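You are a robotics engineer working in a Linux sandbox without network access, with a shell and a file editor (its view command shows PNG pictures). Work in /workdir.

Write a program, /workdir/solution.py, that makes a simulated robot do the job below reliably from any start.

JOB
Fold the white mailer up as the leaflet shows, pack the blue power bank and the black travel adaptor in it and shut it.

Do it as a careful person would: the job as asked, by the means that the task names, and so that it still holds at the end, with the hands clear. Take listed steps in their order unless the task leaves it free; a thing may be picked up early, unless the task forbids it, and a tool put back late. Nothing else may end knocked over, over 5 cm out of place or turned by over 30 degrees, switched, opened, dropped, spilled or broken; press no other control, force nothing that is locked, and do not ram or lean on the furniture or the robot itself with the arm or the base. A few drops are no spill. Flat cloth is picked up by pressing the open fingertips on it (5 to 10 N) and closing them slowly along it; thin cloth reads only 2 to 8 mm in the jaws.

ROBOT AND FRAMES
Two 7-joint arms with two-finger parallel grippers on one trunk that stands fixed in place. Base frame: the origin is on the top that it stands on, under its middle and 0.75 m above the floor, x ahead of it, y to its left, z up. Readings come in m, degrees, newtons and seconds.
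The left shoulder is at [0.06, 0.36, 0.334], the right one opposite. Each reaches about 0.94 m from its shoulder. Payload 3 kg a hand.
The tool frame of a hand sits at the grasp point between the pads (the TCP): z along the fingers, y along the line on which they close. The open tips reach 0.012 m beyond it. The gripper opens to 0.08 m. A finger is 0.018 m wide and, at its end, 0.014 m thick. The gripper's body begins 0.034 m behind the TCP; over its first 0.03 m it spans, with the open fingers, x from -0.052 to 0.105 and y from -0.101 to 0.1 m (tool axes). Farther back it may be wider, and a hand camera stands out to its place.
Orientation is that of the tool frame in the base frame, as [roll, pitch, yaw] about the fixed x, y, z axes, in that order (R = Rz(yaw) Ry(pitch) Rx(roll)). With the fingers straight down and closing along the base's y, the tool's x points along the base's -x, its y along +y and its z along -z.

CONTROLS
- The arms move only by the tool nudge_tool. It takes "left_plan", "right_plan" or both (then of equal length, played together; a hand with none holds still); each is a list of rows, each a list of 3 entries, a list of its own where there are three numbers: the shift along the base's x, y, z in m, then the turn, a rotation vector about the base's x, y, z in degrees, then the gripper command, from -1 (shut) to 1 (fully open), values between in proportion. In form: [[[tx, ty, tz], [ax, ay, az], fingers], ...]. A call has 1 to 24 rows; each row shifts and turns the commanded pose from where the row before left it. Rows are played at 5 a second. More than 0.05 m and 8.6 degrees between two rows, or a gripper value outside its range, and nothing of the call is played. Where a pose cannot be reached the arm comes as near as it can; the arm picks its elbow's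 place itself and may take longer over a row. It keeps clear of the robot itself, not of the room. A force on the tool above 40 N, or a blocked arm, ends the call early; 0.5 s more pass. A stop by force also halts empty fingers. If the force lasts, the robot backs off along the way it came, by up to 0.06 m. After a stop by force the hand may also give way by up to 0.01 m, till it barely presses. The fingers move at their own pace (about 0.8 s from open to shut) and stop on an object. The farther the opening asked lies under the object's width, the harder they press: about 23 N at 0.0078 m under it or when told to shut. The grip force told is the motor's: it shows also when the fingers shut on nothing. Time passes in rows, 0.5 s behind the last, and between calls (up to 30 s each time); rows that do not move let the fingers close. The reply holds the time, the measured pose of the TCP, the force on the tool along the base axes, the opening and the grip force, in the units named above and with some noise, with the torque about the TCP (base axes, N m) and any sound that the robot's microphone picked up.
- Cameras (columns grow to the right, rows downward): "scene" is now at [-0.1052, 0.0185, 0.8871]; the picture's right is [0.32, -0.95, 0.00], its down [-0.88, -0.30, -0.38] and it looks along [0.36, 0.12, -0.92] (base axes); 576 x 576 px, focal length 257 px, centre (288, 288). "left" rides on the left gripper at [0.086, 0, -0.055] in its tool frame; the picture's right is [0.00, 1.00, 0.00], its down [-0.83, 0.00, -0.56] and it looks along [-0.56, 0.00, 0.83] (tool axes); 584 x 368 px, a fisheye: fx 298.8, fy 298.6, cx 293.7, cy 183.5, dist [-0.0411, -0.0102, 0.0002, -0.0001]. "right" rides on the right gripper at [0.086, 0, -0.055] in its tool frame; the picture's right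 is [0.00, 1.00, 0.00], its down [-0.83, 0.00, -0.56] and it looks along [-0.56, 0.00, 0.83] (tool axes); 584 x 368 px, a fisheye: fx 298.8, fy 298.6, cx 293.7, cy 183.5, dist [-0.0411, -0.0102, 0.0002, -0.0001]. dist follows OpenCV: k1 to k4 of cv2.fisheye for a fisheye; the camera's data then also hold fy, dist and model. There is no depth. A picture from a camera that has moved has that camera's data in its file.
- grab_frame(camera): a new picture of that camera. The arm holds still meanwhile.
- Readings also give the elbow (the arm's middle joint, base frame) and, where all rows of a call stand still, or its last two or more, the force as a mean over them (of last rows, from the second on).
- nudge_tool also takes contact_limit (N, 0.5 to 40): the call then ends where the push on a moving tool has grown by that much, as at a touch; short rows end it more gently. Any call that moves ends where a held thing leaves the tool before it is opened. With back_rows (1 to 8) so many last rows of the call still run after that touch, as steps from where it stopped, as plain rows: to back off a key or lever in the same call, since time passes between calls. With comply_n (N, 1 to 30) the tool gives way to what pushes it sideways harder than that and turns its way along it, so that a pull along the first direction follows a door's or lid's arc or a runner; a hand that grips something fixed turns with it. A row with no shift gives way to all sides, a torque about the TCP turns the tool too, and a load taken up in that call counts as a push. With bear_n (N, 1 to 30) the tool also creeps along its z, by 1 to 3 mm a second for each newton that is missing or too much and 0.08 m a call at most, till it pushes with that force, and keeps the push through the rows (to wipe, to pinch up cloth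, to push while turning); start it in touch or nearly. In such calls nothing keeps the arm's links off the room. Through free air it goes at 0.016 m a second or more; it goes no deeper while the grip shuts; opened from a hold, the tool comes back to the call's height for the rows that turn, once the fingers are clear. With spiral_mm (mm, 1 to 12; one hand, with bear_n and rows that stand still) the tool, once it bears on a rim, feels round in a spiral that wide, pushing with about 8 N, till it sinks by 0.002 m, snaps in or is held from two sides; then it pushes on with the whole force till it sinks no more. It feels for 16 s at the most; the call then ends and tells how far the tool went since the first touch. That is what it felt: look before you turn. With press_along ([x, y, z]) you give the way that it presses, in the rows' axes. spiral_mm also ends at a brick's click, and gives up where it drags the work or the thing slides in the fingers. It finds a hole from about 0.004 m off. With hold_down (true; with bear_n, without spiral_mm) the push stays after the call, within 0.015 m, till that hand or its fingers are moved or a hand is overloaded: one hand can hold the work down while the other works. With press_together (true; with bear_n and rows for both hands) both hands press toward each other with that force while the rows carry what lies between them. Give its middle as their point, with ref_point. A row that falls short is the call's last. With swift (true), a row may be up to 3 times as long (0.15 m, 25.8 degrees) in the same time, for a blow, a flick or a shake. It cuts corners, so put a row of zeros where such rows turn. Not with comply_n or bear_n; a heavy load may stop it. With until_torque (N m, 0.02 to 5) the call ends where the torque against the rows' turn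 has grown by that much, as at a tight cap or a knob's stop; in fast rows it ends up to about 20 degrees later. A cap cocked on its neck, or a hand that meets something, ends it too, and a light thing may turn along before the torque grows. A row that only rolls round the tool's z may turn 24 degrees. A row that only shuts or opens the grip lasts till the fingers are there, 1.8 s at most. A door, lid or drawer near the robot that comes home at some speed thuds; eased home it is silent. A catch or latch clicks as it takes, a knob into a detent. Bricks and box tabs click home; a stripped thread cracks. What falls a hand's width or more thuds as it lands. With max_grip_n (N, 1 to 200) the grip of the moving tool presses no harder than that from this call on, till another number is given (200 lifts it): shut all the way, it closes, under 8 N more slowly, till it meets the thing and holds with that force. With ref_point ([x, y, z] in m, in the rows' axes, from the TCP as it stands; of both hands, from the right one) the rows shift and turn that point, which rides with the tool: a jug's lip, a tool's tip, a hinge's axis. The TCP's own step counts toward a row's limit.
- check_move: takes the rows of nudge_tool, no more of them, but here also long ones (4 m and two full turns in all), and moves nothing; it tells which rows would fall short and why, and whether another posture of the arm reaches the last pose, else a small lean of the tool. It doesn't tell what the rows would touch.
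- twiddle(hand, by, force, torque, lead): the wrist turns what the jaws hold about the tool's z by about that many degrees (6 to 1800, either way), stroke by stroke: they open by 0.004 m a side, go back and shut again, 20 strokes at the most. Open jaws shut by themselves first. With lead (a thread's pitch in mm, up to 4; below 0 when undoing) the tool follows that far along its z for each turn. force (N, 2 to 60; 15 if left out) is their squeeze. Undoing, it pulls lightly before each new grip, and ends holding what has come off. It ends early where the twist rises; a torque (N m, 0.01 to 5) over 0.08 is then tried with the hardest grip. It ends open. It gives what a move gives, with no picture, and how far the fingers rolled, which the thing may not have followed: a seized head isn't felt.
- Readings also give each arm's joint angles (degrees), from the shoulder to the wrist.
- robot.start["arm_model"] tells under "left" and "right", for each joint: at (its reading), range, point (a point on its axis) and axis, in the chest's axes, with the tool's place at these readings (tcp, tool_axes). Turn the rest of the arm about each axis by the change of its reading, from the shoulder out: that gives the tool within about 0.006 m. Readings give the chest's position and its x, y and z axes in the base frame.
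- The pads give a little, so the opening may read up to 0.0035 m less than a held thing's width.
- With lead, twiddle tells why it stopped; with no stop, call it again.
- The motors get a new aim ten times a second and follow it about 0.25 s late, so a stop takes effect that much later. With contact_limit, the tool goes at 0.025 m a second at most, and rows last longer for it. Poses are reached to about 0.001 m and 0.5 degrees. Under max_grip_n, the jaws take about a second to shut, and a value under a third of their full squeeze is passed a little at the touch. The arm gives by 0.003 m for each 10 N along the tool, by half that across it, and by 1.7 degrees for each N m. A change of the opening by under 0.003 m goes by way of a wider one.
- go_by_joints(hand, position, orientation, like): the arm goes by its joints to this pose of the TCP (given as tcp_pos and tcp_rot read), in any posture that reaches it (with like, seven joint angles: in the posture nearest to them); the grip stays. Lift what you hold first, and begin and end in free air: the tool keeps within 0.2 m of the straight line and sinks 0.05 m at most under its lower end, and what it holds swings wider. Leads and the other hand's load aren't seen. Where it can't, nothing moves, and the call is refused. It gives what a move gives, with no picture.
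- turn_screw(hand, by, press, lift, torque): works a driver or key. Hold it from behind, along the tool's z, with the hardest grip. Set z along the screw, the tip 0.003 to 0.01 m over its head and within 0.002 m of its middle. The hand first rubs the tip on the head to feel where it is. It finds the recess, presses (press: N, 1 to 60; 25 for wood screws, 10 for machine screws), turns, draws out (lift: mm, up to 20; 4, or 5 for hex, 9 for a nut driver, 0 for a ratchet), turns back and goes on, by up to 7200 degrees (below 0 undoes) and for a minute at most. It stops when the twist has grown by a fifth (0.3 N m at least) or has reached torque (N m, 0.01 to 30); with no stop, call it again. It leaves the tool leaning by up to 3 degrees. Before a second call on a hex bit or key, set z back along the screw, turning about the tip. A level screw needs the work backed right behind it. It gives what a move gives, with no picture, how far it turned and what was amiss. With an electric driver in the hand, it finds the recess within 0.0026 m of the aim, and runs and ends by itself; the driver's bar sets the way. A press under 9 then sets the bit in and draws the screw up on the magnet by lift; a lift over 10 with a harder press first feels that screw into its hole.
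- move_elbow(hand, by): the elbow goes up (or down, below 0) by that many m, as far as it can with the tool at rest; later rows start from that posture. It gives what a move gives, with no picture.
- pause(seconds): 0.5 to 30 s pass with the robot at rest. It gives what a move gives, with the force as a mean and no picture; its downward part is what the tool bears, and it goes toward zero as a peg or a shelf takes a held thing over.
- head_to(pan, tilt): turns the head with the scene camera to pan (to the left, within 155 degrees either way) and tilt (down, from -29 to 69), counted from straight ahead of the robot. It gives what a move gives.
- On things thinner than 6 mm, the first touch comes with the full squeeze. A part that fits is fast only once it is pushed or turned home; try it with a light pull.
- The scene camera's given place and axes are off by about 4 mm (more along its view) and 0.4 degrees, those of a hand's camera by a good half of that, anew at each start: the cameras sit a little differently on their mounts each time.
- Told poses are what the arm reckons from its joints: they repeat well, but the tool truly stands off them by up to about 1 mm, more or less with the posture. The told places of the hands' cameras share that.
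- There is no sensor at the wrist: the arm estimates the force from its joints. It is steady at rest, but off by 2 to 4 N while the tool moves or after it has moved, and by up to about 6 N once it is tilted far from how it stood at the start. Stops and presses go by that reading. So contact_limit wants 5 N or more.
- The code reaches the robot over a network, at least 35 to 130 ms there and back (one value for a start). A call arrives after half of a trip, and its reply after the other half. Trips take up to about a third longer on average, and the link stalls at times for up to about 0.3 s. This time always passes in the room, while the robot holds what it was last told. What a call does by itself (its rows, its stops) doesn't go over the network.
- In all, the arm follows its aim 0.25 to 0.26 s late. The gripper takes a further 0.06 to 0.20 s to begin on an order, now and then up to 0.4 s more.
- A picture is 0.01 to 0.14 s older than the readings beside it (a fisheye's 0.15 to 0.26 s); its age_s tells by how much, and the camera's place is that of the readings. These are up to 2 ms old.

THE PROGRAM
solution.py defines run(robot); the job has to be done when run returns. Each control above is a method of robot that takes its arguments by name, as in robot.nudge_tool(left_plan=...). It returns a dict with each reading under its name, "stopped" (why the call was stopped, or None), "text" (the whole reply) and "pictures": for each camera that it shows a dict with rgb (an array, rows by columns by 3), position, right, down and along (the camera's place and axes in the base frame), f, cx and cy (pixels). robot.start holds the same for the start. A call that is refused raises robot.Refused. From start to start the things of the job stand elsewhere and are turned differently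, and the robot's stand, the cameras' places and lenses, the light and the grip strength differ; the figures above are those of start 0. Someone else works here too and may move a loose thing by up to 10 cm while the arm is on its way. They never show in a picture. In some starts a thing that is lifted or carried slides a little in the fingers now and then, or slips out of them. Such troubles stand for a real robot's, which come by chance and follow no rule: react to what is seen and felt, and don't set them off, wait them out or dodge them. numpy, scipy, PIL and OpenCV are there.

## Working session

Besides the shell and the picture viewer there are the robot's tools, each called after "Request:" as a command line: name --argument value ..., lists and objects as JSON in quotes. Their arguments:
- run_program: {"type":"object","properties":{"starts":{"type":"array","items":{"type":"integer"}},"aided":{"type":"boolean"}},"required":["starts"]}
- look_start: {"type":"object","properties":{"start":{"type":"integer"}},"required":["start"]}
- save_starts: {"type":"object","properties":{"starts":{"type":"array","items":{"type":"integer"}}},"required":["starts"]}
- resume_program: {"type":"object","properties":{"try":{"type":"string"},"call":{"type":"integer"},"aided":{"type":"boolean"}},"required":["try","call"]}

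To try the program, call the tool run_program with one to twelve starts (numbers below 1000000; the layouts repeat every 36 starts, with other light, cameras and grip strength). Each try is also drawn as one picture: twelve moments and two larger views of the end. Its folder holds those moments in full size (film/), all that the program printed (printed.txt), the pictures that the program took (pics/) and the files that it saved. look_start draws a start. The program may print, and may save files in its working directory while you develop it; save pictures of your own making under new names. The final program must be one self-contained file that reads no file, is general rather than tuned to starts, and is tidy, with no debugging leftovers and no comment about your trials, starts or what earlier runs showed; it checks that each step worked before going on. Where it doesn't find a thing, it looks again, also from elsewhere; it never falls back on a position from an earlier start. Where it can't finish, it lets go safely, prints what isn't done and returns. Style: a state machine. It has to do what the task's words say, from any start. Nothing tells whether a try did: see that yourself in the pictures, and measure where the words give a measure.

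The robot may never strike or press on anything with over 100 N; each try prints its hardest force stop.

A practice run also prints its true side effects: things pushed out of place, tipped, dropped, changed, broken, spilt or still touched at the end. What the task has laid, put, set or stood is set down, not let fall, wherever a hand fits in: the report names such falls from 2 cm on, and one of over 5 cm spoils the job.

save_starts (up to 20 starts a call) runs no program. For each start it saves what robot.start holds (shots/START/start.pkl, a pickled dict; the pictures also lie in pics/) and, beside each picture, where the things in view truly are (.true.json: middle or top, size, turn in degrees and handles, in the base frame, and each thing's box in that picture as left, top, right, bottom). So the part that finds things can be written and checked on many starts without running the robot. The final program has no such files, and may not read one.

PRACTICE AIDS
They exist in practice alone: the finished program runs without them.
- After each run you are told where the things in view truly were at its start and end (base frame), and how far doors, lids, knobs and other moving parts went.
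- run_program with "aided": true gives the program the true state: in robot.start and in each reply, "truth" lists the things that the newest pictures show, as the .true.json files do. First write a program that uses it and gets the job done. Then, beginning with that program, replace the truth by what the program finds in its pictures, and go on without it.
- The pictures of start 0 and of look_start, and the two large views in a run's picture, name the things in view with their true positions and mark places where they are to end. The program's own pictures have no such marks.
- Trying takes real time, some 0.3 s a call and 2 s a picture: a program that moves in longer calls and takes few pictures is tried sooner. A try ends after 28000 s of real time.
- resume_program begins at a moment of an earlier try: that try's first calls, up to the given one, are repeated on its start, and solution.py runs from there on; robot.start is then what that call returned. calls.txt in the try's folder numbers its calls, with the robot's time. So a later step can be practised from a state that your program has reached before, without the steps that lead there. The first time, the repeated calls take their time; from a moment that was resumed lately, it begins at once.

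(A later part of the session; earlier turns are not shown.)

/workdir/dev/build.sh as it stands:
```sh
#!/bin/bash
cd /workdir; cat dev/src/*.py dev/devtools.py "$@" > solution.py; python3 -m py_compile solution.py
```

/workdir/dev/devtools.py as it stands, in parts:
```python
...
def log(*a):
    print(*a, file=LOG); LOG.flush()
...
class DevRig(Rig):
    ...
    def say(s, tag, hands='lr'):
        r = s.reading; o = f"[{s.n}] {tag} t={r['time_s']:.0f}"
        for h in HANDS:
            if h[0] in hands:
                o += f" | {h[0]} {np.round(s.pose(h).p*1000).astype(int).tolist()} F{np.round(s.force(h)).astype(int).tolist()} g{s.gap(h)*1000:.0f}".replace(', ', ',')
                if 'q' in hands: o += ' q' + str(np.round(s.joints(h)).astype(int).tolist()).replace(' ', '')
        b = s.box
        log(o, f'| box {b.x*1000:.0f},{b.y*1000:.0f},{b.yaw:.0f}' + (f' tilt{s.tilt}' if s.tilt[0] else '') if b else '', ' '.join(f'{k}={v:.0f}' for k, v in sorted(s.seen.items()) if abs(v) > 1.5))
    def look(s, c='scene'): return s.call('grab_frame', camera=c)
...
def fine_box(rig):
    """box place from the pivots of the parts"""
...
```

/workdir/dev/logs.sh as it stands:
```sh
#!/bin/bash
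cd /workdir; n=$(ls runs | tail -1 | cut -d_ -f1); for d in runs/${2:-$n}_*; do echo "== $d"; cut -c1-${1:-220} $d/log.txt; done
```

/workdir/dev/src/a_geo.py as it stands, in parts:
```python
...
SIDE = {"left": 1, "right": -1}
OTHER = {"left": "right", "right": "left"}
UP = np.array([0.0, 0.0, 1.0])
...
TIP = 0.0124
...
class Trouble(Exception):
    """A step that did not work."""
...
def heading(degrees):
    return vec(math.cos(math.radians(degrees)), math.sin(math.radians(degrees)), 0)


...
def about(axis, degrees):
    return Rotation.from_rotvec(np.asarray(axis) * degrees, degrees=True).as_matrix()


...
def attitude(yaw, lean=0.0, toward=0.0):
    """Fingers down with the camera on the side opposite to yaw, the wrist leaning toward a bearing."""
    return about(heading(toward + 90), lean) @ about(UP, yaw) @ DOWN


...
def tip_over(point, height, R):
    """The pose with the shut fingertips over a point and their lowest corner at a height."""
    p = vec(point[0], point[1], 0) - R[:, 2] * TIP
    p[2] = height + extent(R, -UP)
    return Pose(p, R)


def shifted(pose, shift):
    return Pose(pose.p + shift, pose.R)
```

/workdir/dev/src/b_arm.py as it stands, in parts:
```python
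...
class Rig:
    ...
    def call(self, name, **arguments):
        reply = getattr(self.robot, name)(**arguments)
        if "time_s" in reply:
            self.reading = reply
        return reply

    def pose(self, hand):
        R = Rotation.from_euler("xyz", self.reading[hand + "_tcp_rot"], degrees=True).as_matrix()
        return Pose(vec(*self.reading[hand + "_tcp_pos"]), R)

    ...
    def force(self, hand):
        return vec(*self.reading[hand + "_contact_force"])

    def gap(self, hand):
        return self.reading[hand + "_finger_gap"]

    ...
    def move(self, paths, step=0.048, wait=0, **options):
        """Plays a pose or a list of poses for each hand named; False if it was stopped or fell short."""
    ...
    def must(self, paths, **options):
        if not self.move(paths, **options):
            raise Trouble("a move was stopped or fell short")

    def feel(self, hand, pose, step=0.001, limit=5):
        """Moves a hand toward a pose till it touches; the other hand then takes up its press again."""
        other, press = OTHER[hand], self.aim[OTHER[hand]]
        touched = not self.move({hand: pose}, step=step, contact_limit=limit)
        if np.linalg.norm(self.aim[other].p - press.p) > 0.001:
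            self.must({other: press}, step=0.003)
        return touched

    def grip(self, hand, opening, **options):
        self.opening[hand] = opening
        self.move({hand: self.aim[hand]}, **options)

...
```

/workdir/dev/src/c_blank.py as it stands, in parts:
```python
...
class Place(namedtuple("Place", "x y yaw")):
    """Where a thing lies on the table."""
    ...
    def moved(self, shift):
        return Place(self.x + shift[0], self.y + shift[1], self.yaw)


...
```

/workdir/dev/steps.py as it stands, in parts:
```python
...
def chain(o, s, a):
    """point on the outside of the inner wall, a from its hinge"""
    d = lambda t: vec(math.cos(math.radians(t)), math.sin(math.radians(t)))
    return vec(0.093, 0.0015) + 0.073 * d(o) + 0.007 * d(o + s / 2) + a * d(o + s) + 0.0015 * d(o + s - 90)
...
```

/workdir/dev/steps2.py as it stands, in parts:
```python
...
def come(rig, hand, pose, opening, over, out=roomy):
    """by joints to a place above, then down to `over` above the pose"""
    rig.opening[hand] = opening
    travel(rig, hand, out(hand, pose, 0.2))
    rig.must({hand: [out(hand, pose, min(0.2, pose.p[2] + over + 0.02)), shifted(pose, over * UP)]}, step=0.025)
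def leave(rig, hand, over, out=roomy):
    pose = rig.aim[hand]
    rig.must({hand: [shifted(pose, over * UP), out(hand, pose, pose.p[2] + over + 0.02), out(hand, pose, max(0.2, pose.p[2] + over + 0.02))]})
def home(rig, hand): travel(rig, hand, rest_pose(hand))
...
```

```bash
cd /workdir; dev/logs.sh 600
```

```text
== runs/052_start9
Place(x=np.float64(0.2986), y=np.float64(0.07239999999999999), yaw=-88.50913787541207)
[2] op 0.0240 X 0.0835 z 0.0320 grip0 t=490 | l [298,164,74] F[-1,1,20] g4 | r [313,-11,45] F[1,1,3] g24 | box 299,72,-89 B=88 F=88 L=-81 lbe=86 lfe=86 lw=78 rfe=90 ri=62 ro=90 rt=99
[3] op 0.0200 X 0.0850 z 0.0335 grip10 t=492 | l [298,164,73] F[-1,2,20] g4 | r [313,-12,47] F[1,4,0] g21 | box 299,72,-89 B=88 F=88 L=-81 lbe=86 lfe=86 lw=78 rfe=90 ri=71 ro=89 rt=93
[4] op 0.0160 X 0.0870 z 0.0355 grip14 t=494 | l [298,164,74] F[0,2,20] g4 | r [313,-14,48] F[0,6,-1] g18 | box 299,71,-89 tilt(1, 0.002) B=88 F=88 L=-81 lbe=85 lfe=86 lw=78 rfe=90 ri=83 ro=89 rt=84
[5] op 0.0120 X 0.0885 z 0.0375 grip21 t=496 | l [298,164,74] F[1,3,22] g4 | r [313,-16,51] F[1,3,0] g15 | box 299,71,-89 tilt(1, 0.003) B=88 F=88 L=-81 lbe=85 lfe=86 lo=2 lw=78 rfe=90 ri=96 ro=89 rt=76
[6] op 0.0085 X 0.0895 z 0.0390 grip26 t=497 | l [299,164,74] F[2,4,21] g4 | r [313,-18,51] F[1,1,-4] g9 | box 299,71,-89 tilt(1, 0.003) B=88 F=87 L=-81 lbe=85 lfe=86 lw=78 rfe=90 ri=110 ro=90 rt=70
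[7] op 0.0085 X 0.0895 z 0.0370 grip26 t=499 | l [299,164,74] F[0,1,21] g4 | r [313,-18,50] F[0,-2,0] g9 | box 299,71,-89 tilt(1, 0.002) B=88 F=87 L=-81 lbe=85 lfe=86 lw=78 rfe=90 ri=109 ro=90 rt=71
[8] op 0.0085 X 0.0895 z 0.0350 grip26 t=500 | l [298,164,74] F[1,2,21] g4 | r [313,-18,48] F[2,-5,0] g9 | box 299,71,-89 B=88 F=87 L=-81 lbe=84 lfe=85 lw=78 rfe=90 ri=109 ro=90 rt=71
[9] op 0.0085 X 0.0895 z 0.0330 grip25 t=502 | l [298,164,74] F[0,2,21] g4 | r [313,-18,48] F[0,-6,6] g9 | box 299,71,-89 B=88 F=87 L=-81 lbe=84 lfe=85 lw=78 rfe=90 ri=109 ro=90 rt=71
[10] op 0.0085 X 0.0895 z 0.0310 grip26 t=503 | l [298,164,74] F[0,2,21] g4 | r [313,-18,48] F[-2,-7,12] g9 | box 299,71,-89 B=88 F=87 L=-81 lbe=84 lfe=85 lw=78 rfe=90 ri=109 ro=90 rt=71
[11] op 0.0085 X 0.0895 z 0.0300 grip26 t=504 | l [298,164,74] F[0,2,21] g4 | r [313,-18,48] F[-2,-8,14] g9 | box 299,71,-89 B=88 F=87 L=-81 lbe=84 lfe=85 lw=78 rfe=90 ri=109 ro=90 rt=71
[12] op 0.0085 X 0.0895 z 0.0290 grip25 t=505 | l [298,164,74] F[1,2,20] g4 | r [313,-18,48] F[-3,-9,18] g9 | box 299,71,-89 B=88 F=87 L=-81 lbe=84 lfe=85 lw=78 rfe=90 ri=109 ro=90 rt=71
[13] op 0.0085 X 0.0895 z 0.0280 grip25 t=506 | l [298,164,74] F[1,2,20] g4 | r [313,-18,48] F[-4,-10,20] g9 | box 299,71,-89 B=88 F=87 L=-81 lbe=84 lfe=85 lw=78 rfe=90 ri=109 ro=90 rt=71
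-180.0, -0.2, -178.8]
right_contact_force: [-3.5, -10.0, 20.5]
right_mean force: [-3.63, -10.03, 20.82]
right_wrist_torque: [-0.13, 0.27, 0.08]
right_finger_gap: 0.0092
right_grip_force: 25.3
right_joint angles: [32.8, 18.3, 16.3, 149.3, -20.6, 14.0, 67.2]
right_elbow: [0.194, -0.2461, 0.6091]
right joints allow a turn about the tool's z of: [110.0, -310.0]
chest position: [-0.0, 0.0, 0.334]
chest axes: [[1.0, 0.0, 0.0004], [0.0, 1.0, 0.0001], [-0.0004, -0.0001, 1.0]]
head pan, tilt: [0.0, 68.8]
[16] opened grip1 t=509 | l [298,164,74] F[1,2,20] g4 | r [313,-16,42] F[0,0,5] g30 | box 299,71,-89 B=88 F=88 L=-81 lbe=84 lfe=85 lw=78 rfe=90 ri=81 ro=89 rt=83
[('white mailer', {'name': 'white mailer', 'centre': [0.299, 0.071, 0.002], 'size': [0.186, 0.123, 0.003], 'yaw': -89.0, 'tilt': 0, 'foot_top_z': [0.0, 0.003]}), ('white mailer right inner wall', {'name': 'white mailer right inner wall', 'centre': [0.301, -0.006, 0.041], 'handles': [[0.3, 0.002, 0.014]], 'moves': 'turns', 'axis': [-1.0, -0.02, 0.0], 'pivot': [0.301, -0.017, 0.075], 'now': 81.1, 'shut_open': [90.0, 0.0]})]
```

```bash
cd /workdir && cat > dev/y4.py <<'EOF'
def experiment(robot):
    rig = DevRig(robot); rig.opening['left'] = 0.006; rig.aim['left'] = shifted(rig.aim['left'], -0.005 * UP); rig.look(); box = fine_box(rig); log(box)
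    hand = 'right'; R = attitude(box.yaw + 90); rig.opening[hand] = 0.024; press = rig.aim['left']
    def at(X, z, roll=0): return tip_over(box.at(X, 0.012), z, about(heading(box.yaw + 90), roll) @ R)
    def st(tag):
        rig.say(tag + ' grip%.0f gap%.1f' % (rig.reading['right_grip_force'], rig.gap(hand) * 1000), 'r'); return 'click' in rig.reading['text']
    def go(op, X, z, wait=2, **kw):
        rig.opening[hand] = op
        if not rig.move({hand: at(X, z)}, step=0.001, wait=wait, **kw): rig.move({'left': press}, step=0.003)
        return st('op %.4f X %.4f z %.4f' % (op, X, z))
    def attempt():
        for op, X, z in ((0.024, 0.0835, 0.032), (0.02, 0.085, 0.0335), (0.016, 0.087, 0.0355), (0.012, 0.0885, 0.0375), (0.0, 0.089, 0.038)):
            if go(op, X, z): return
        for N in (7, 4):
            if go(0, 0.089, 0.038, 5, max_grip_n=N): return
            for z in (0.035, 0.033, 0.031, 0.029, 0.027, 0.025, 0.023):
                if go(0, 0.089, z): return
                if rig.force(hand)[2] > 25: break
    attempt()
    rig.look(hand); rig.grip(hand, 0.03); rig.call('pause', seconds=1); st('opened'); rig.look(hand)
    log([ (n, t) for n, t in rig.things.items() if 'right inner' in n or n == 'white mailer'])
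EOF
dev/build.sh dev/steps.py dev/steps2.py dev/y4.py
```

```text
(no output)
```

Request:
resume_program --try "050_start9" --call 261 --aided true

```text
start 9: the program ran to its end; ended at 508 s after 16 calls; force stops 1, the hardest at 40 N; side effects: post box left front ear is still touched; post box left back ear is still touched; post box right roll is still touched; picture: runs/053_start9/film.png
truly, at the start (base frame, m): white mailer middle [0.078, 0.155, 0.002], turned -91.0 degrees; blue power bank middle [0.261, 0.551, 0.011], turned 72.0 degrees; white mailer inside top [0.082, 0.155, 0.003], turned -91.0 degrees; black travel adaptor middle [0.256, -0.165, 0.013], turned 87.0 degrees; yellow long-sleeved t-shirt middle [0.565, 0.044, 0.024], its own corners (two of the hem, then the upper outer ends) [[0.627, 0.084, 0.009], [0.631, 0.043, 0.006], [0.601, -0.035, 0.008], [0.488, 0.052, 0.006]], the middle of its top edge [0.589, -0.039, 0.006], 18% lying open; red t-shirt middle [0.552, 0.34, 0.023], its own corners (two of the hem, then the upper outer ends) [[0.636, 0.308, 0.007], [0.553, 0.295, 0.026], [0.521, 0.387, 0.006], [0.629, 0.224, 0.006]], the middle of its top edge [0.461, 0.346, 0.008], 25% lying open; laundry tray middle [0.56, 0.19, 0.02], turned -90.0 degrees; white mailer tuck flap middle [0.365, 0.149, 0.002], turned to -0.0 degrees (shut 90.0, open 0.0); mailer leaflet middle [0.591, 0.748, 0.133], turned -91.0 degrees; white mailer left lid wing middle [0.275, 0.26, 0.002], turned to 0.0 degrees (shut 90.0, open 0.0); white mailer right lid wing middle [0.27, 0.041, 0.002], turned to 0.0 degrees (shut 90.0, open 0.0); white mailer lid middle [0.272, 0.151, 0.002], turned to -0.0 degrees (shut 90.0, open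 0.0); white mailer left back ear middle [0.177, 0.271, 0.002], turned to 0.0 degrees (shut 90.0, open 0.0); white mailer left inner wall middle [0.082, 0.364, 0.002], turned to 0.0 degrees (shut 90.0, open 0.0); white mailer right back ear middle [0.171, 0.035, 0.002], turned to 0.0 degrees (shut 90.0, open 0.0)
truly, at the end (base frame, m): white mailer middle [0.299, 0.072, 0.002], turned -89.0 degrees; blue power bank middle [0.261, 0.551, 0.011], turned 72.0 degrees; white mailer inside top [0.303, 0.072, 0.003], turned -89.0 degrees; white mailer right inner wall middle [0.301, -0.015, 0.039], turned to 97.0 degrees (shut 90.0, open 0.0); white mailer right outer wall middle [0.302, -0.022, 0.038], turned to 89.7 degrees (shut 90.0, open 0.0); white mailer right wall top middle [0.301, -0.018, 0.075], turned to 82.4 degrees (shut 90.0, open 0.0); white mailer right front ear middle [0.267, -0.019, 0.037], turned to 89.5 degrees (shut 90.0, open 0.0); white mailer left back ear middle [0.332, 0.164, 0.038], turned to 86.0 degrees (shut 90.0, open 0.0); white mailer left front ear middle [0.263, 0.163, 0.037], turned to 86.6 degrees (shut 90.0, open 0.0); white mailer left outer wall middle [0.296, 0.202, 0.002], turned to 0.6 degrees (shut 90.0, open 0.0); white mailer back wall middle [0.362, 0.073, 0.038], turned to 88.2 degrees (shut 90.0, open 0.0); white mailer left wall top middle [0.295, 0.242, 0.002], turned to 0.7 degrees (shut 90.0, open 0.0); white mailer front wall middle [0.237, 0.07, 0.038], turned to 89.1 degrees (shut 90.0, open 0.0); white mailer left lid wing middle [0.417, 0.163, 0.108], turned to 77.6 degrees (shut 90.0, open 0.0); white mailer left inner wall middle [0.294, 0.281, 0.003], turned to -0.0 degrees (shut 90.0, open 0.0); white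 mailer lid middle [0.423, 0.075, 0.082], turned to -81.3 degrees (shut 90.0, open 0.0)
truly, parts that move: white mailer tuck flap turns from 90 (shut) to 0 (open) degrees: -0 at the start, -0 to -0 on the way, -0 at the end; white mailer left lid wing turns from 90 (shut) to 0 (open) degrees: 0 at the start, 0 to 77.6 on the way, 77.6 at the end; white mailer right lid wing turns from 90 (shut) to 0 (open) degrees: 0 at the start, 0 to 0 on the way, 0 at the end; white mailer lid turns from 90 (shut) to 0 (open) degrees: -0 at the start, -81.3 to -0 on the way, -81.3 at the end; white mailer left back ear turns from 90 (shut) to 0 (open) degrees: 0 at the start, 0 to 86.4 on the way, 86 at the end; white mailer left inner wall turns from 90 (shut) to 0 (open) degrees: 0 at the start, 0 to 0 on the way, -0 at the end; white mailer right back ear turns from 90 (shut) to 0 (open) degrees: 0 at the start, 0 to 0 on the way, 0 at the end; white mailer right inner wall turns from 90 (shut) to 0 (open) degrees: 61.7 at the start, 61.7 to 106.7 on the way, 97 at the end
```

```bash
cd /workdir; dev/logs.sh 300
```

```text
== runs/053_start9
Place(x=np.float64(0.2986), y=np.float64(0.07239999999999999), yaw=-88.50913787541207)
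[2] op 0.0240 X 0.0835 z 0.0320 grip0 gap24.4 t=490 | r [313,-11,45] F[1,1,3] g24 | box 299,72,-89 B=88 F=88 L=-81 lbe=86 lfe=86 lw=78 rfe=90 ri=62 ro=90 rt=99
[3] op 0.0200 X 0.0850 z 0.0335 grip10 gap21.1 t=492 | r [313,-12,47] F[1,4,0] g21 | box 299,72,-89 B=88 F=88 L=-81 lbe=86 lfe=86 lw=78 rfe=90 ri=71 ro=89 rt=93
[4] op 0.0160 X 0.0870 z 0.0355 grip14 gap18.1 t=494 | r [313,-14,48] F[1,4,0] g18 | box 298,72,-89 tilt(1, 0.003) B=88 F=88 L=-81 lbe=85 lfe=86 lw=78 rfe=90 ri=82 ro=89 rt=85
[5] op 0.0120 X 0.0885 z 0.0375 grip21 gap15.2 t=496 | r [313,-16,50] F[2,4,-1] g15 | box 298,71,-89 tilt(1, 0.003) B=88 F=88 L=-81 lbe=85 lfe=86 lw=78 rfe=90 ri=95 ro=89 rt=76
   [6] nudge_tool stopped in row 1 (left hand): the force on the tool passed its limit at 40 N (the readings are from after the  
[7] op 0.0000 X 0.0890 z 0.0380 grip45 gap8.9 t=498 | r [313,-18,50] F[2,-3,-2] g9 | box 299,71,-89 tilt(1, 0.003) B=88 F=89 L=-81 lbe=86 lfe=87 lw=78 rfe=90 ri=107 ro=90 rt=74
[8] op 0.0000 X 0.0890 z 0.0380 grip9 gap9.2 t=500 | r [313,-18,50] F[1,-8,0] g9 | box 299,71,-89 tilt(1, 0.003) B=88 F=89 L=-81 lbe=86 lfe=87 lw=78 rfe=90 ri=106 ro=90 rt=74
[9] op 0.0000 X 0.0890 z 0.0350 grip9 gap9.2 t=501 | r [314,-18,48] F[0,-9,3] g9 | box 299,72,-89 B=88 F=89 L=-81 lbe=86 lfe=86 lw=78 rfe=90 ri=105 ro=90 rt=75
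[10] op 0.0000 X 0.0890 z 0.0330 grip9 gap9.2 t=503 | r [314,-18,48] F[1,-9,6] g9 | box 299,72,-89 B=88 F=89 L=-81 lbe=86 lfe=86 lw=78 rfe=90 ri=105 ro=90 rt=75
[11] op 0.0000 X 0.0890 z 0.0310 grip10 gap9.6 t=504 | r [314,-18,47] F[1,-11,11] g10 | box 299,72,-89 B=88 F=89 L=-81 lbe=86 lfe=86 lw=78 rfe=90 ri=101 ro=90 rt=79
   [12] nudge_tool  heard: click, click
[12] op 0.0000 X 0.0890 z 0.0290 grip10 gap9.6 t=505 | r [314,-17,47] F[1,-11,13] g10 | box 299,72,-89 B=88 F=89 L=-81 lbe=86 lfe=86 lw=78 rfe=90 ri=100 ro=90 rt=80
[15] opened grip0 gap29.6 t=508 | r [313,-15,43] F[-1,0,4] g30 | box 299,72,-89 B=88 F=89 L=-81 lbe=86 lfe=87 lw=78 rfe=90 ri=97 ro=90 rt=82
[('white mailer', {'name': 'white mailer', 'centre': [0.299, 0.072, 0.002], 'size': [0.186, 0.123, 0.003], 'yaw': -89.0, 'tilt': 0, 'foot_top_z': [0.0, 0.003]}), ('white mailer right inner wall', {'name': 'white mailer right inner wall', 'centre': [0.301, -0.015, 0.039], 'handles': [[0.301, -0.014, 
```

```bash
cd /workdir && tail -6 runs/053_start9/calls.txt && cat > dev/steps3.py <<'EOF'
def wall(rig, box, hand, Y=0.012):
    sx = -SIDE[hand]; R = attitude(box.yaw + 90); h = hand[0]; other = OTHER[hand]; press = rig.aim[other]
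    def face(X, z): return tip_over(box.at(sx * (X + 0.0145 + rig.opening[hand] / 2), Y), z, R)
    def edge(o, s, ov, bias=0.0):
        X, z = chain(o, s, 0.07 - (ov if o + s > 90 else 0)); return face(X - bias, z - (ov if o + s <= 90 else 0))
    def side(X, z): return tip_over(box.at(sx * (X + 0.009), 0), z, attitude(box.yaw + 90 + 90 * sx))
    def sedge(o, s, ov, bias):
        X, z = chain(o, s, 0.07); return side(X - bias, z - ov)
    come(rig, hand, side(0.251, 0.0), 0, 0.003, forward); rig.say('over', h + 'q')
    rig.feel(hand, side(0.251, -0.006)); z0 = rig.pose(hand).p[2] - TIP; log('z0', z0)
    rig.must({hand: side(0.251, z0 + 0.0005)})
    rig.feel(hand, side(0.235, z0 + 0.0005)); rig.say('touched')
    err = float((rig.pose(hand).p - side(0.243, 0).p) @ heading(box.yaw)) * sx; log('err', err)
    box = box.moved(err * sx * heading(box.yaw))
    rig.must({hand: [side(0.2445, z0 + 0.0005), side(0.2445, z0 - 0.0006), side(0.241, z0 - 0.0006)]}); rig.say('pushed')
    rig.must({hand: [sedge(o, s, 0.0006 - z0, 0.002) for o, s in ((1, 1), (2, 2), (3.5, 4), (5, 7), (7, 10), (10, 14), (13, 19), (16, 23), (19, 26))]}); rig.say('19', h + 'q')
    rig.must({hand: [sedge(o, s, 0.0006 - z0, 0.002) for o, s in ((25, 29), (31, 32), (38, 35), (45, 38), (50, 42))]}, step=0.008, wait=10); rig.say('held', h)
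    rig.must({hand: [side(0.19, 0.12), side(0.225, 0.10), face(0.245, 0.08), face(0.25, 0.04)]}, step=0.015); rig.say('rest', h + 'q')
    if rig.ang[h + 'o'] < 8: raise Trouble('no lift')
    ov = 0.015
    rig.must({hand: [edge(o, s, ov, 0.001) for o, s in ((18, 2), (22, 3), (25, 5), (27, 11), (28, 22), (33, 25), (38, 29), (45, 33), (52, 37), (62, 41), (75, 46))]}, step=0.012); rig.say('75,46', h)
    if rig.ang[h + 'o'] < 50: raise Trouble('no lift')
    for op in (0.016, 0.032, 0.048, 0.065):
        rig.opening[hand] = op; rig.must({hand: edge(75, 46, ov, 0.001)})
    rig.must({hand: [edge(o, s, 0.015) for o, s in ((87, 55), (90, 70), (90, 80), (90, 90))] + [face(0.033, 0.063)]}, step=0.008); rig.say('down')
    for op in (0.056, 0.048):
        rig.opening[hand] = op; rig.must({hand: face(0.033, 0.063)})
    rig.must({hand: face(0.033, 0.033)}, step=0.005); rig.say('deep')
    def go(op, X, z, wait=1, **kw):
        rig.opening[hand] = op
        if not rig.move({hand: tip_over(box.at(sx * X, Y), z, R)}, step=0.002, wait=wait, **kw): rig.move({other: press}, step=0.003)
        rig.say('op %.4f X %.4f z %.4f grip%.0f' % (op, X, z, rig.reading[hand + '_grip_force'])); return rig.reading['text'].count('click')
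    for op, X, z in ((0.04, 0.0755, 0.033), (0.032, 0.0795, 0.033), (0.024, 0.0835, 0.032), (0.02, 0.085, 0.0335), (0.016, 0.087, 0.0355), (0.012, 0.0885, 0.0375), (0.0085, 0.0895, 0.039)): go(op, X, z, 2 * (op < 0.024))
    clicks = go(0, 0.0885, 0.039, 4, max_grip_n=6)
    for z in (0.034, 0.031, 0.029, 0.027, 0.025):
        clicks += go(0, 0.0885, z)
        if clicks >= 2 or rig.force(hand)[2] > 25: break
    rig.must({hand: tip_over(box.at(sx * 0.0895, Y), 0.034, R)}); rig.grip(hand, 0.03, max_grip_n=200); rig.say('open')
    leave(rig, hand, 0.055)
def hold_front(rig, hand, goal, X=0.06):
    rig.look(); box = fine_box(rig); log(box); sx = -SIDE[hand]
    def pinch(box, dY=0, z=0.056): return tip_over(box.at(sx * X, -0.0615 + dY), z, attitude(box.yaw + 90 + 90 * sx))
    come(rig, hand, pinch(box, -0.002), 0.024, 0.03); rig.must({hand: pinch(box, -0.002)}, step=0.015)
    rig.opening[hand] = 0.008; rig.must({hand: pinch(box)}, step=0.003); rig.grip(hand, 0, max_grip_n=200); rig.say('pinched', hand[0] + 'q')
    rig.must({hand: pinch(goal)}, step=0.01); rig.say('carried', hand[0] + 'q')
    rig.must({hand: pinch(goal, 0, 0.053)}); rig.say('pressed', hand[0])
    return pinch
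EOF
cat > dev/y5.py <<'EOF'
def experiment(robot):
    rig = DevRig(robot); rig.opening['left'] = 0.006; rig.opening['right'] = 0.03
    leave(rig, 'right', 0.055); leave(rig, 'left', 0.03); home(rig, 'left'); rig.look(); rig.say('free')
    pinch = hold_front(rig, 'right', Place(0.315, -0.06, -90))
    rig.look(); box = fine_box(rig); log(box)
    wall(rig, box, 'left'); home(rig, 'left')
    rig.must({'right': [pinch(Place(0.315, -0.06, -90)), pinch(Place(0.28, 0.0, -90))]}, step=0.01)
    rig.grip('right', 0.024); leave(rig, 'right', 0.03); home(rig, 'right'); rig.look(); rig.say('end')
EOF
dev/build.sh dev/steps.py dev/steps2.py dev/steps3.py dev/y5.py; cat dev/src/f_items.py
```

```text
272 503.9 s nudge_tool
273 505.3 s nudge_tool
274 505.4 s grab_frame
275 506.6 s nudge_tool
276 508.1 s pause
277 508.2 s grab_frame


# ---------------------------------------------------------------------------- handling the two items

Item = namedtuple("Item", "name width length height")
BANK = Item("blue power bank", 0.054, 0.1, 0.022)
ADAPTOR = Item("black travel adaptor", 0.05, 0.056, 0.026)
Grasp = namedtuple("Grasp", "hand R across")


def footprint(item, place):
    return place.spread(np.array([(-1, -1), (1, -1), (1, 1), (-1, 1)]) * (item.width / 2, item.length / 2))


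class Handler:
    """Picks the items up and sets them down."""

    def __init__(self, rig, eyes):
        self.rig, self.eyes = rig, eyes

    def choose_grasp(self, item, place):
        options = []
        for hand in HANDS:
            radius = np.linalg.norm(place.at() - FOOT[hand])
            for turn in (90, 270) if item.length > 0.06 else (0, 90, 180, 270):
                across = item.width if turn % 180 else item.length
                for skew in (0, -15, 15):
                    for lean in (0, 14, 28, 40):
                        yaw = place.yaw + turn + skew
                        if radius < 0.75:
                            options.append((lean + 1.5 * abs(skew) + 25 * (radius > 0.45) + 100 * across,
                                            Grasp(hand, attitude(yaw, lean, yaw), across)))
        for _, grasp in sorted(options, key=lambda option: option[0]):
            pose = tip_over(place.at(), 0.004, grasp.R)
            if all(self.rig.ease(grasp.hand, shifted(pose, rise * UP)) > 0.3 for rise in (0, 0.08)):
                return grasp
        return None

    def draw_out(self, item, place):
        """Drags an item that no grasp reaches away from the nearer arm's foot, by a fingertip on its top."""
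        hand = min(HANDS, key=lambda name: np.linalg.norm(place.at() - FOOT[name]))
        outward = bearing(place.at() - FOOT[hand])
        way = 0.07 * heading(outward * 0.4)
        for hand in (hand, OTHER[hand]):
            for lean in (25, 35, 45):
                for toward in (outward, outward * 0.7, outward * 0.4, 0):
                    start = tip_over(place.at(), item.height, attitude(toward, lean, toward))
                    if all(self.rig.ease(hand, shifted(start, shift)) > 0.3 for shift in (0, way, 0.08 * UP)):
                        self.rig.reach(hand, start, opening=0)
                        self.rig.by(hand, -0.0025 * UP, step=0.002)
                        self.rig.by(hand, way, step=0.005)
                        self.rig.by(hand, 0.08 * UP)
                        return
        raise Trouble("the %s is out of reach" % item.name)

    def pick(self, item, depth):
        """Grips an item with the fingertips that far below its top and lifts it; gives the grasp and its place."""
        rig = self.rig
        for _ in range(6):
            rig.rest(*HANDS)
            place = self.eyes.item(item)
            grasp = self.choose_grasp(item, place)
            if grasp is None:
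                self.draw_out(item, place)
                continue
            hand = grasp.hand
            rig.opening[hand] = OPEN
            rig.swing({hand: tip_over(place.at(), item.height + 0.06, grasp.R)})
            seen = self.eyes.item_near(item, place, hand)
            if seen is None or np.linalg.norm(seen.at() - place.at()) > 0.02 or abs(seen.yaw - place.yaw) > 12:
                continue
            R = about(UP, seen.yaw - place.yaw) @ grasp.R
            rig.move({hand: tip_over(seen.at(), item.height + 0.01, R)})
            if rig.move({hand: tip_over(seen.at(), item.height - depth, R)}, step=0.005, contact_limit=8):
                rig.grip(hand, 0)
                if self.holds(grasp) and rig.by(hand, 0.045 * UP, step=0.015) and self.holds(grasp):
                    return grasp._replace(R=R), seen
                rig.move({hand: tip_over(seen.at(), item.height - depth, R)}, step=0.01, contact_limit=8)
                rig.grip(hand, OPEN)
            rig.by(hand, 0.06 * UP)
        raise Trouble("the %s could not be picked up" % item.name)

    def holds(self, grasp):
        return abs(self.rig.gap(grasp.hand) - grasp.across + 0.001) < 0.006

    def parking_pose(self, grasp, height):
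        """The nearest free spot at the side of the table that the hand reaches with ease."""
        room, hand = self.eyes.room, grasp.hand
        spots = Room.cells()[::2, ::2].reshape(-1, 2)
        radius = np.linalg.norm(spots - FOOT[hand][:2], axis=1)
        margin = np.minimum(room.distance(spots) - 0.02, room.inside(spots))
        cost = (np.abs(radius - 0.38) + 4 * np.maximum(0.09 - margin, 0)
                + 2 * np.maximum(0.52 - spots[:, 1] * SIDE[hand], 0))
        cost[(margin < 0.055) | (radius < 0.32) | (spots[:, 0] < 0.1)] = math.inf
        for i in np.argsort(cost)[:30]:
            pose = tip_over(spots[i], height, attitude(0))
            lean = math.degrees(math.acos(min(1, -grasp.R[2, 2])))
            yaw = bearing(pose.p - FOOT[hand])
            pose = tip_over(spots[i], height, attitude(yaw, lean, yaw))
            if cost[i] < math.inf and self.rig.ease(hand, pose) > 0.3:
                return pose
        raise Trouble("there is no room to put an item aside")

    def put_aside(self, item, blank):
        rig = self.rig
        grasp, _ = self.pick(item, item.height - 0.004)
        others = [footprint(other, self.eyes.places[other]) for other in (BANK, ADAPTOR) if other != item]
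        self.eyes.room.update(others + [blank.spread(OUTLINE)])
        pose = self.parking_pose(grasp, 0.004)
        rig.swing({grasp.hand: shifted(pose, 0.045 * UP)})
        if self.holds(grasp):
            rig.move({grasp.hand: shifted(pose, 0.012 * UP)}, step=0.015)
            rig.move({grasp.hand: shifted(pose, -0.001 * UP)}, step=0.003, contact_limit=7)
        rig.grip(grasp.hand, OPEN)
        rig.by(grasp.hand, 0.07 * UP)
```

Request:
resume_program --try "053_start9" --call 276 --aided true

```text
start 9: the program ran to its end; ended at 597 s after 53 calls; force stops 2, the hardest at 40 N; side effects: none; picture: runs/054_start9/film.png
truly, at the start (base frame, m): white mailer middle [0.078, 0.155, 0.002], turned -91.0 degrees; blue power bank middle [0.261, 0.551, 0.011], turned 72.0 degrees; white mailer inside top [0.082, 0.155, 0.003], turned -91.0 degrees; black travel adaptor middle [0.256, -0.165, 0.013], turned 87.0 degrees; yellow long-sleeved t-shirt middle [0.565, 0.044, 0.024], its own corners (two of the hem, then the upper outer ends) [[0.627, 0.084, 0.009], [0.631, 0.043, 0.006], [0.601, -0.035, 0.008], [0.488, 0.052, 0.006]], the middle of its top edge [0.589, -0.039, 0.006], 18% lying open; red t-shirt middle [0.552, 0.34, 0.023], its own corners (two of the hem, then the upper outer ends) [[0.636, 0.308, 0.007], [0.553, 0.295, 0.026], [0.521, 0.387, 0.006], [0.629, 0.224, 0.006]], the middle of its top edge [0.461, 0.346, 0.008], 25% lying open; laundry tray middle [0.56, 0.19, 0.02], turned -90.0 degrees; white mailer tuck flap middle [0.365, 0.149, 0.002], turned to -0.0 degrees (shut 90.0, open 0.0); mailer leaflet middle [0.591, 0.748, 0.133], turned -91.0 degrees; white mailer left lid wing middle [0.275, 0.26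, 0.002], turned to 0.0 degrees (shut 90.0, open 0.0); white mailer right lid wing middle [0.27, 0.041, 0.002], turned to 0.0 degrees (shut 90.0, open 0.0); white mailer lid middle [0.272, 0.151, 0.002], turned to -0.0 degrees (shut 90.0, open 0.0); white mailer left back ear middle [0.177, 0.271, 0.002], turned to 0.0 degrees (shut 90.0, open 0.0); white mailer left inner wall middle [0.082, 0.364, 0.002], turned to 0.0 degrees (shut 90.0, open 0.0); white mailer right back ear middle [0.171, 0.035, 0.002], turned to 0.0 degrees (shut 90.0, open 0.0)
truly, at the end (base frame, m): white mailer middle [0.279, -0.002, 0.002], turned -90.0 degrees; blue power bank middle [0.261, 0.551, 0.011], turned 72.0 degrees; white mailer inside top [0.283, -0.002, 0.003], turned -90.0 degrees; folded teal t-shirt middle [0.305, -0.398, 0.031], turned -89.0 degrees; red t-shirt middle [0.552, 0.34, 0.023], its own corners (two of the hem, then the upper outer ends) [[0.636, 0.308, 0.007], [0.553, 0.295, 0.025], [0.521, 0.387, 0.006], [0.629, 0.224, 0.006]], the middle of its top edge [0.461, 0.346, 0.008], 25% lying open; folded teal t-shirt middle [0.313, -0.393, 0.01], turned -91.0 degrees; white mailer right lid wing middle [0.402, -0.089, 0.107], turned to 78.5 degrees (shut 90.0, open 0.0); white mailer left lid wing middle [0.402, 0.086, 0.107], turned to 77.6 degrees (shut 90.0, open 0.0); laundry tray middle [0.56, 0.19, 0.02], turned -90.0 degrees; white mailer right wall top middle [0.279, -0.092, 0.075], turned to 82.6 degrees (shut 90.0, open 0.0); white mailer left wall top middle [0.279, 0.088, 0.075], turned to 80.9 degrees (shut 90.0, open 0.0); white mailer right back ear middle [0.315, -0.092, 0.038], turned to 89.5 degrees (shut 90.0, open 0.0); white mailer left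 back ear middle [0.315, 0.088, 0.038], turned to 89.5 degrees (shut 90.0, open 0.0); white mailer right outer wall middle [0.279, -0.095, 0.038], turned to 89.7 degrees (shut 90.0, open 0.0); white mailer left outer wall middle [0.279, 0.092, 0.038], turned to 89.7 degrees (shut 90.0, open 0.0); white mailer right inner wall middle [0.279, -0.088, 0.039], turned to 96.8 degrees (shut 90.0, open 0.0)
truly, parts that move: white mailer tuck flap turns from 90 (shut) to 0 (open) degrees: -0 at the start, -0 to 92 on the way, 91.8 at the end; white mailer left lid wing turns from 90 (shut) to 0 (open) degrees: 0 at the start, 0 to 77.6 on the way, 77.6 at the end; white mailer right lid wing turns from 90 (shut) to 0 (open) degrees: 0 at the start, 0 to 78.5 on the way, 78.5 at the end; white mailer lid turns from 90 (shut) to 0 (open) degrees: -0 at the start, -81.4 to -0 on the way, -81.4 at the end; white mailer left back ear turns from 90 (shut) to 0 (open) degrees: 0 at the start, 0 to 90 on the way, 89.5 at the end; white mailer left inner wall turns from 90 (shut) to 0 (open) degrees: 0 at the start, 0 to 104.8 on the way, 98.4 at the end; white mailer right back ear turns from 90 (shut) to 0 (open) degrees: 0 at the start, 0 to 89.5 on the way, 89.5 at the end; white mailer right inner wall turns from 90 (shut) to 0 (open) degrees: 61.7 at the start, 61.7 to 106.7 on the way, 96.8 at the end
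```

```bash
cd /workdir; dev/logs.sh 220
```

```text
== runs/054_start9
[4] free t=513 | l [420,360,260] F[0,0,0] g6 | r [313,-16,199] F[1,0,0] g30 | box 299,72,-88 B=88 F=87 L=-81 T=92 lbe=84 lfe=86 lw=78 rfe=90 ri=97 ro=90 rt=82
Place(x=np.float64(0.2994), y=np.float64(0.0716), yaw=-88.50913787541207)
[10] pinched t=520 | r [240,10,68] F[1,0,1] g3 q[61,12,3,153,-2,14,-26] | box 300,71,-88 B=88 F=90 L=-81 T=92 lbe=84 lfe=86 lw=78 rfe=90 ri=97 ro=90 rt=82
[11] carried t=524 | r [253,-120,68] F[1,1,0] g3 q[51,2,1,172,0,6,-39] | box 314,-61,-90 B=88 F=90 L=-81 T=92 lbe=84 lfe=86 lw=78 rfe=90 ri=97 ro=90 rt=82
[12] pressed t=524 | r [254,-120,68] F[0,-2,10] g3 | box 315,-61,-90 B=88 F=90 L=-81 T=92 lbe=84 lfe=86 lw=78 rfe=90 ri=97 ro=90 rt=82
Place(x=np.float64(0.31520000000000004), y=np.float64(-0.061), yaw=-90.0)
[15] over t=529 | l [315,199,16] F[2,1,1] g0 q[33,17,0,169,0,-6,-58] | box 315,-61,-90 B=88 F=90 L=-81 lbe=84 lfe=86 rfe=90 ri=97 ro=90 rt=82 rw=78
   [16] nudge_tool stopped in row 7 (left hand): the force on the tool passed its limit at 40 N (the readings are from after the  
z0 0.0
   [19] nudge_tool stopped in row 10 (left hand): the force on the tool changed by as much as was asked; the commanded pose now l 
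[20] touched t=536 | l [315,192,12] F[1,2,0] g0 | r [254,-120,68] F[-1,-2,10] g3 | box 315,-61,-90 B=88 F=90 L=-81 lbe=84 lfe=86 rfe=90 ri=97 ro=90 rt=82 rw=78
err 0.0013999999999999846
[21] pushed t=538 | l [316,192,12] F[1,3,0] g0 | r [254,-120,68] F[1,-1,3] g3 | box 315,-61,-90 B=88 F=90 L=-81 lbe=84 lfe=86 rfe=90 ri=97 ro=90 rt=82 rw=78
[22] 19 t=540 | l [315,167,90] F[1,4,0] g0 q[34,-3,4,170,2,13,-54] | box 315,-61,-90 B=88 F=90 lbe=84 lfe=86 li=13 lo=19 lt=14 lw=78 rfe=90 ri=97 ro=90 rt=82 rw=78
[24] held t=546 | l [315,89,146] F[0,2,1] g0 | box 316,-61,-90 B=88 F=90 lbe=86 lfe=88 li=11 lo=57 lt=19 lw=78 rfe=90 ri=97 ro=90 rt=82 rw=78
[25] rest t=551 | l [327,205,52] F[1,0,1] g0 q[20,7,7,170,-9,3,36] | box 315,-61,-90 B=88 F=90 L=-81 lbe=86 lfe=86 lo=24 lt=6 rfe=90 ri=97 ro=90 rt=82 rw=78
[26] 75,46 t=556 | l [327,37,140] F[-1,3,1] g0 | box 315,-61,-90 B=88 F=90 L=-81 lbe=89 lfe=89 li=6 lo=87 lt=13 lw=78 rfe=90 ri=97 ro=90 rt=82
[31] down t=565 | l [327,20,76] F[-1,1,2] g65 | r [254,-120,68] F[0,-1,6] g3 | box 315,-61,-90 B=88 F=90 L=-81 lbe=90 lfe=90 li=10 lo=90 lt=97 lw=78 rfe=90 ri=97 ro=90 rt=82
[34] deep t=569 | l [326,11,46] F[0,-1,1] g48 | r [254,-120,68] F[0,-2,6] g3 | box 316,-61,-90 B=88 F=90 L=-81 lbe=90 lfe=90 li=39 lo=89 lt=98 lw=78 rfe=90 ri=97 ro=90 rt=82
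[35] op 0.0400 X 0.0755 z 0.0330 grip1 t=570 | l [327,15,45] F[-1,-2,0] g40 | r [254,-120,68] F[-1,0,9] g3 | box 315,-61,-90 B=88 F=90 L=-81 lbe=90 lfe=90 li=44 lo=90 lt=100 lw=78 rfe=90 ri=97 ro=90 rt=82
[36] op 0.0320 X 0.0795 z 0.0330 grip1 t=571 | l [327,19,46] F[0,-1,1] g30 | r [254,-120,68] F[0,0,9] g3 | box 315,-61,-90 B=88 F=90 L=-81 lbe=90 lfe=90 li=54 lo=90 lt=99 lw=78 rfe=90 ri=97 ro=90 rt=82
[37] op 0.0240 X 0.0835 z 0.0320 grip0 t=573 | l [328,23,44] F[0,-1,2] g27 | r [254,-120,68] F[-1,0,9] g3 | box 315,-61,-90 B=88 F=90 L=-81 lbe=90 lfe=90 li=62 lo=90 lt=99 lw=78 rfe=90 ri=97 ro=90 rt=82
[38] op 0.0200 X 0.0850 z 0.0335 grip7 t=574 | l [327,25,46] F[0,-1,0] g22 | r [254,-119,68] F[1,0,7] g3 | box 315,-60,-90 B=88 F=90 L=-81 lbe=90 lfe=90 li=71 lo=89 lt=93 lw=78 rfe=90 ri=97 ro=90 rt=82
[39] op 0.0160 X 0.0870 z 0.0355 grip14 t=576 | l [327,26,47] F[-1,-3,-4] g18 | r [254,-119,68] F[1,0,7] g3 | box 315,-60,-90 B=88 F=90 L=-81 lbe=90 lfe=90 li=84 lo=89 lt=84 lw=78 rfe=90 ri=97 ro=90 rt=82
[40] op 0.0120 X 0.0885 z 0.0375 grip13 t=578 | l [328,28,49] F[2,1,-4] g14 | r [254,-119,68] F[-1,0,8] g3 | box 316,-60,-90 tilt(1, 0.003) B=88 F=90 L=-81 lbe=90 lfe=90 li=99 lo=90 lt=74 lw=78 rfe=90 ri=97 ro=90 rt=83
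[41] op 0.0085 X 0.0895 z 0.0390 grip8 t=579 | l [328,30,50] F[1,0,-2] g10 | r [253,-120,68] F[0,-1,8] g3 | box 316,-60,-90 tilt(1, 0.003) B=87 F=89 L=-81 lbe=90 lfe=90 li=105 lo=90 lt=75 lw=78 rfe=90 ri=97 ro=90 rt=83
[42] op 0.0000 X 0.0885 z 0.0390 grip8 t=580 | l [327,28,51] F[0,1,-1] g9 | r [254,-120,66] F[0,0,1] g3 | box 315,-62,-90 B=87 F=90 L=-81 lbe=90 lfe=90 li=104 lo=90 lt=76 lw=78 rfe=90 ri=97 ro=90 rt=83
[43] op 0.0000 X 0.0885 z 0.0340 grip7 t=582 | l [327,28,48] F[0,-1,5] g9 | r [254,-120,65] F[0,2,1] g3 | box 315,-63,-90 tilt(1, 0.003) B=87 F=90 L=-81 lbe=90 lfe=90 li=103 lo=90 lt=77 lw=78 rfe=90 ri=97 ro=90 rt=83
   [44] nudge_tool  heard: click, click
[44] op 0.0000 X 0.0885 z 0.0310 grip8 t=583 | l [327,28,47] F[-3,0,10] g10 | r [254,-120,65] F[1,2,1] g3 | box 315,-63,-90 tilt(1, 0.003) B=87 F=90 L=-81 lbe=90 lfe=90 li=99 lo=90 lt=81 lw=78 rfe=90 ri=97 ro=90 rt=83
[46] open t=586 | l [327,28,48] F[0,0,0] g30 | r [253,-120,65] F[1,1,0] g3 | box 315,-62,-90 tilt(1, 0.004) B=87 F=90 L=-81 lbe=90 lfe=90 li=98 lo=90 lt=81 lw=78 rfe=90 ri=97 ro=90 rt=83
[53] end t=597 | l [420,360,260] F[0,0,0] g30 | r [420,-360,260] F[2,0,0] g24 | box 279,-2,-90 lbe=90 li=98 lo=90 lt=81 lw=78 ri=97 ro=90 rt=83 rw=78
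```

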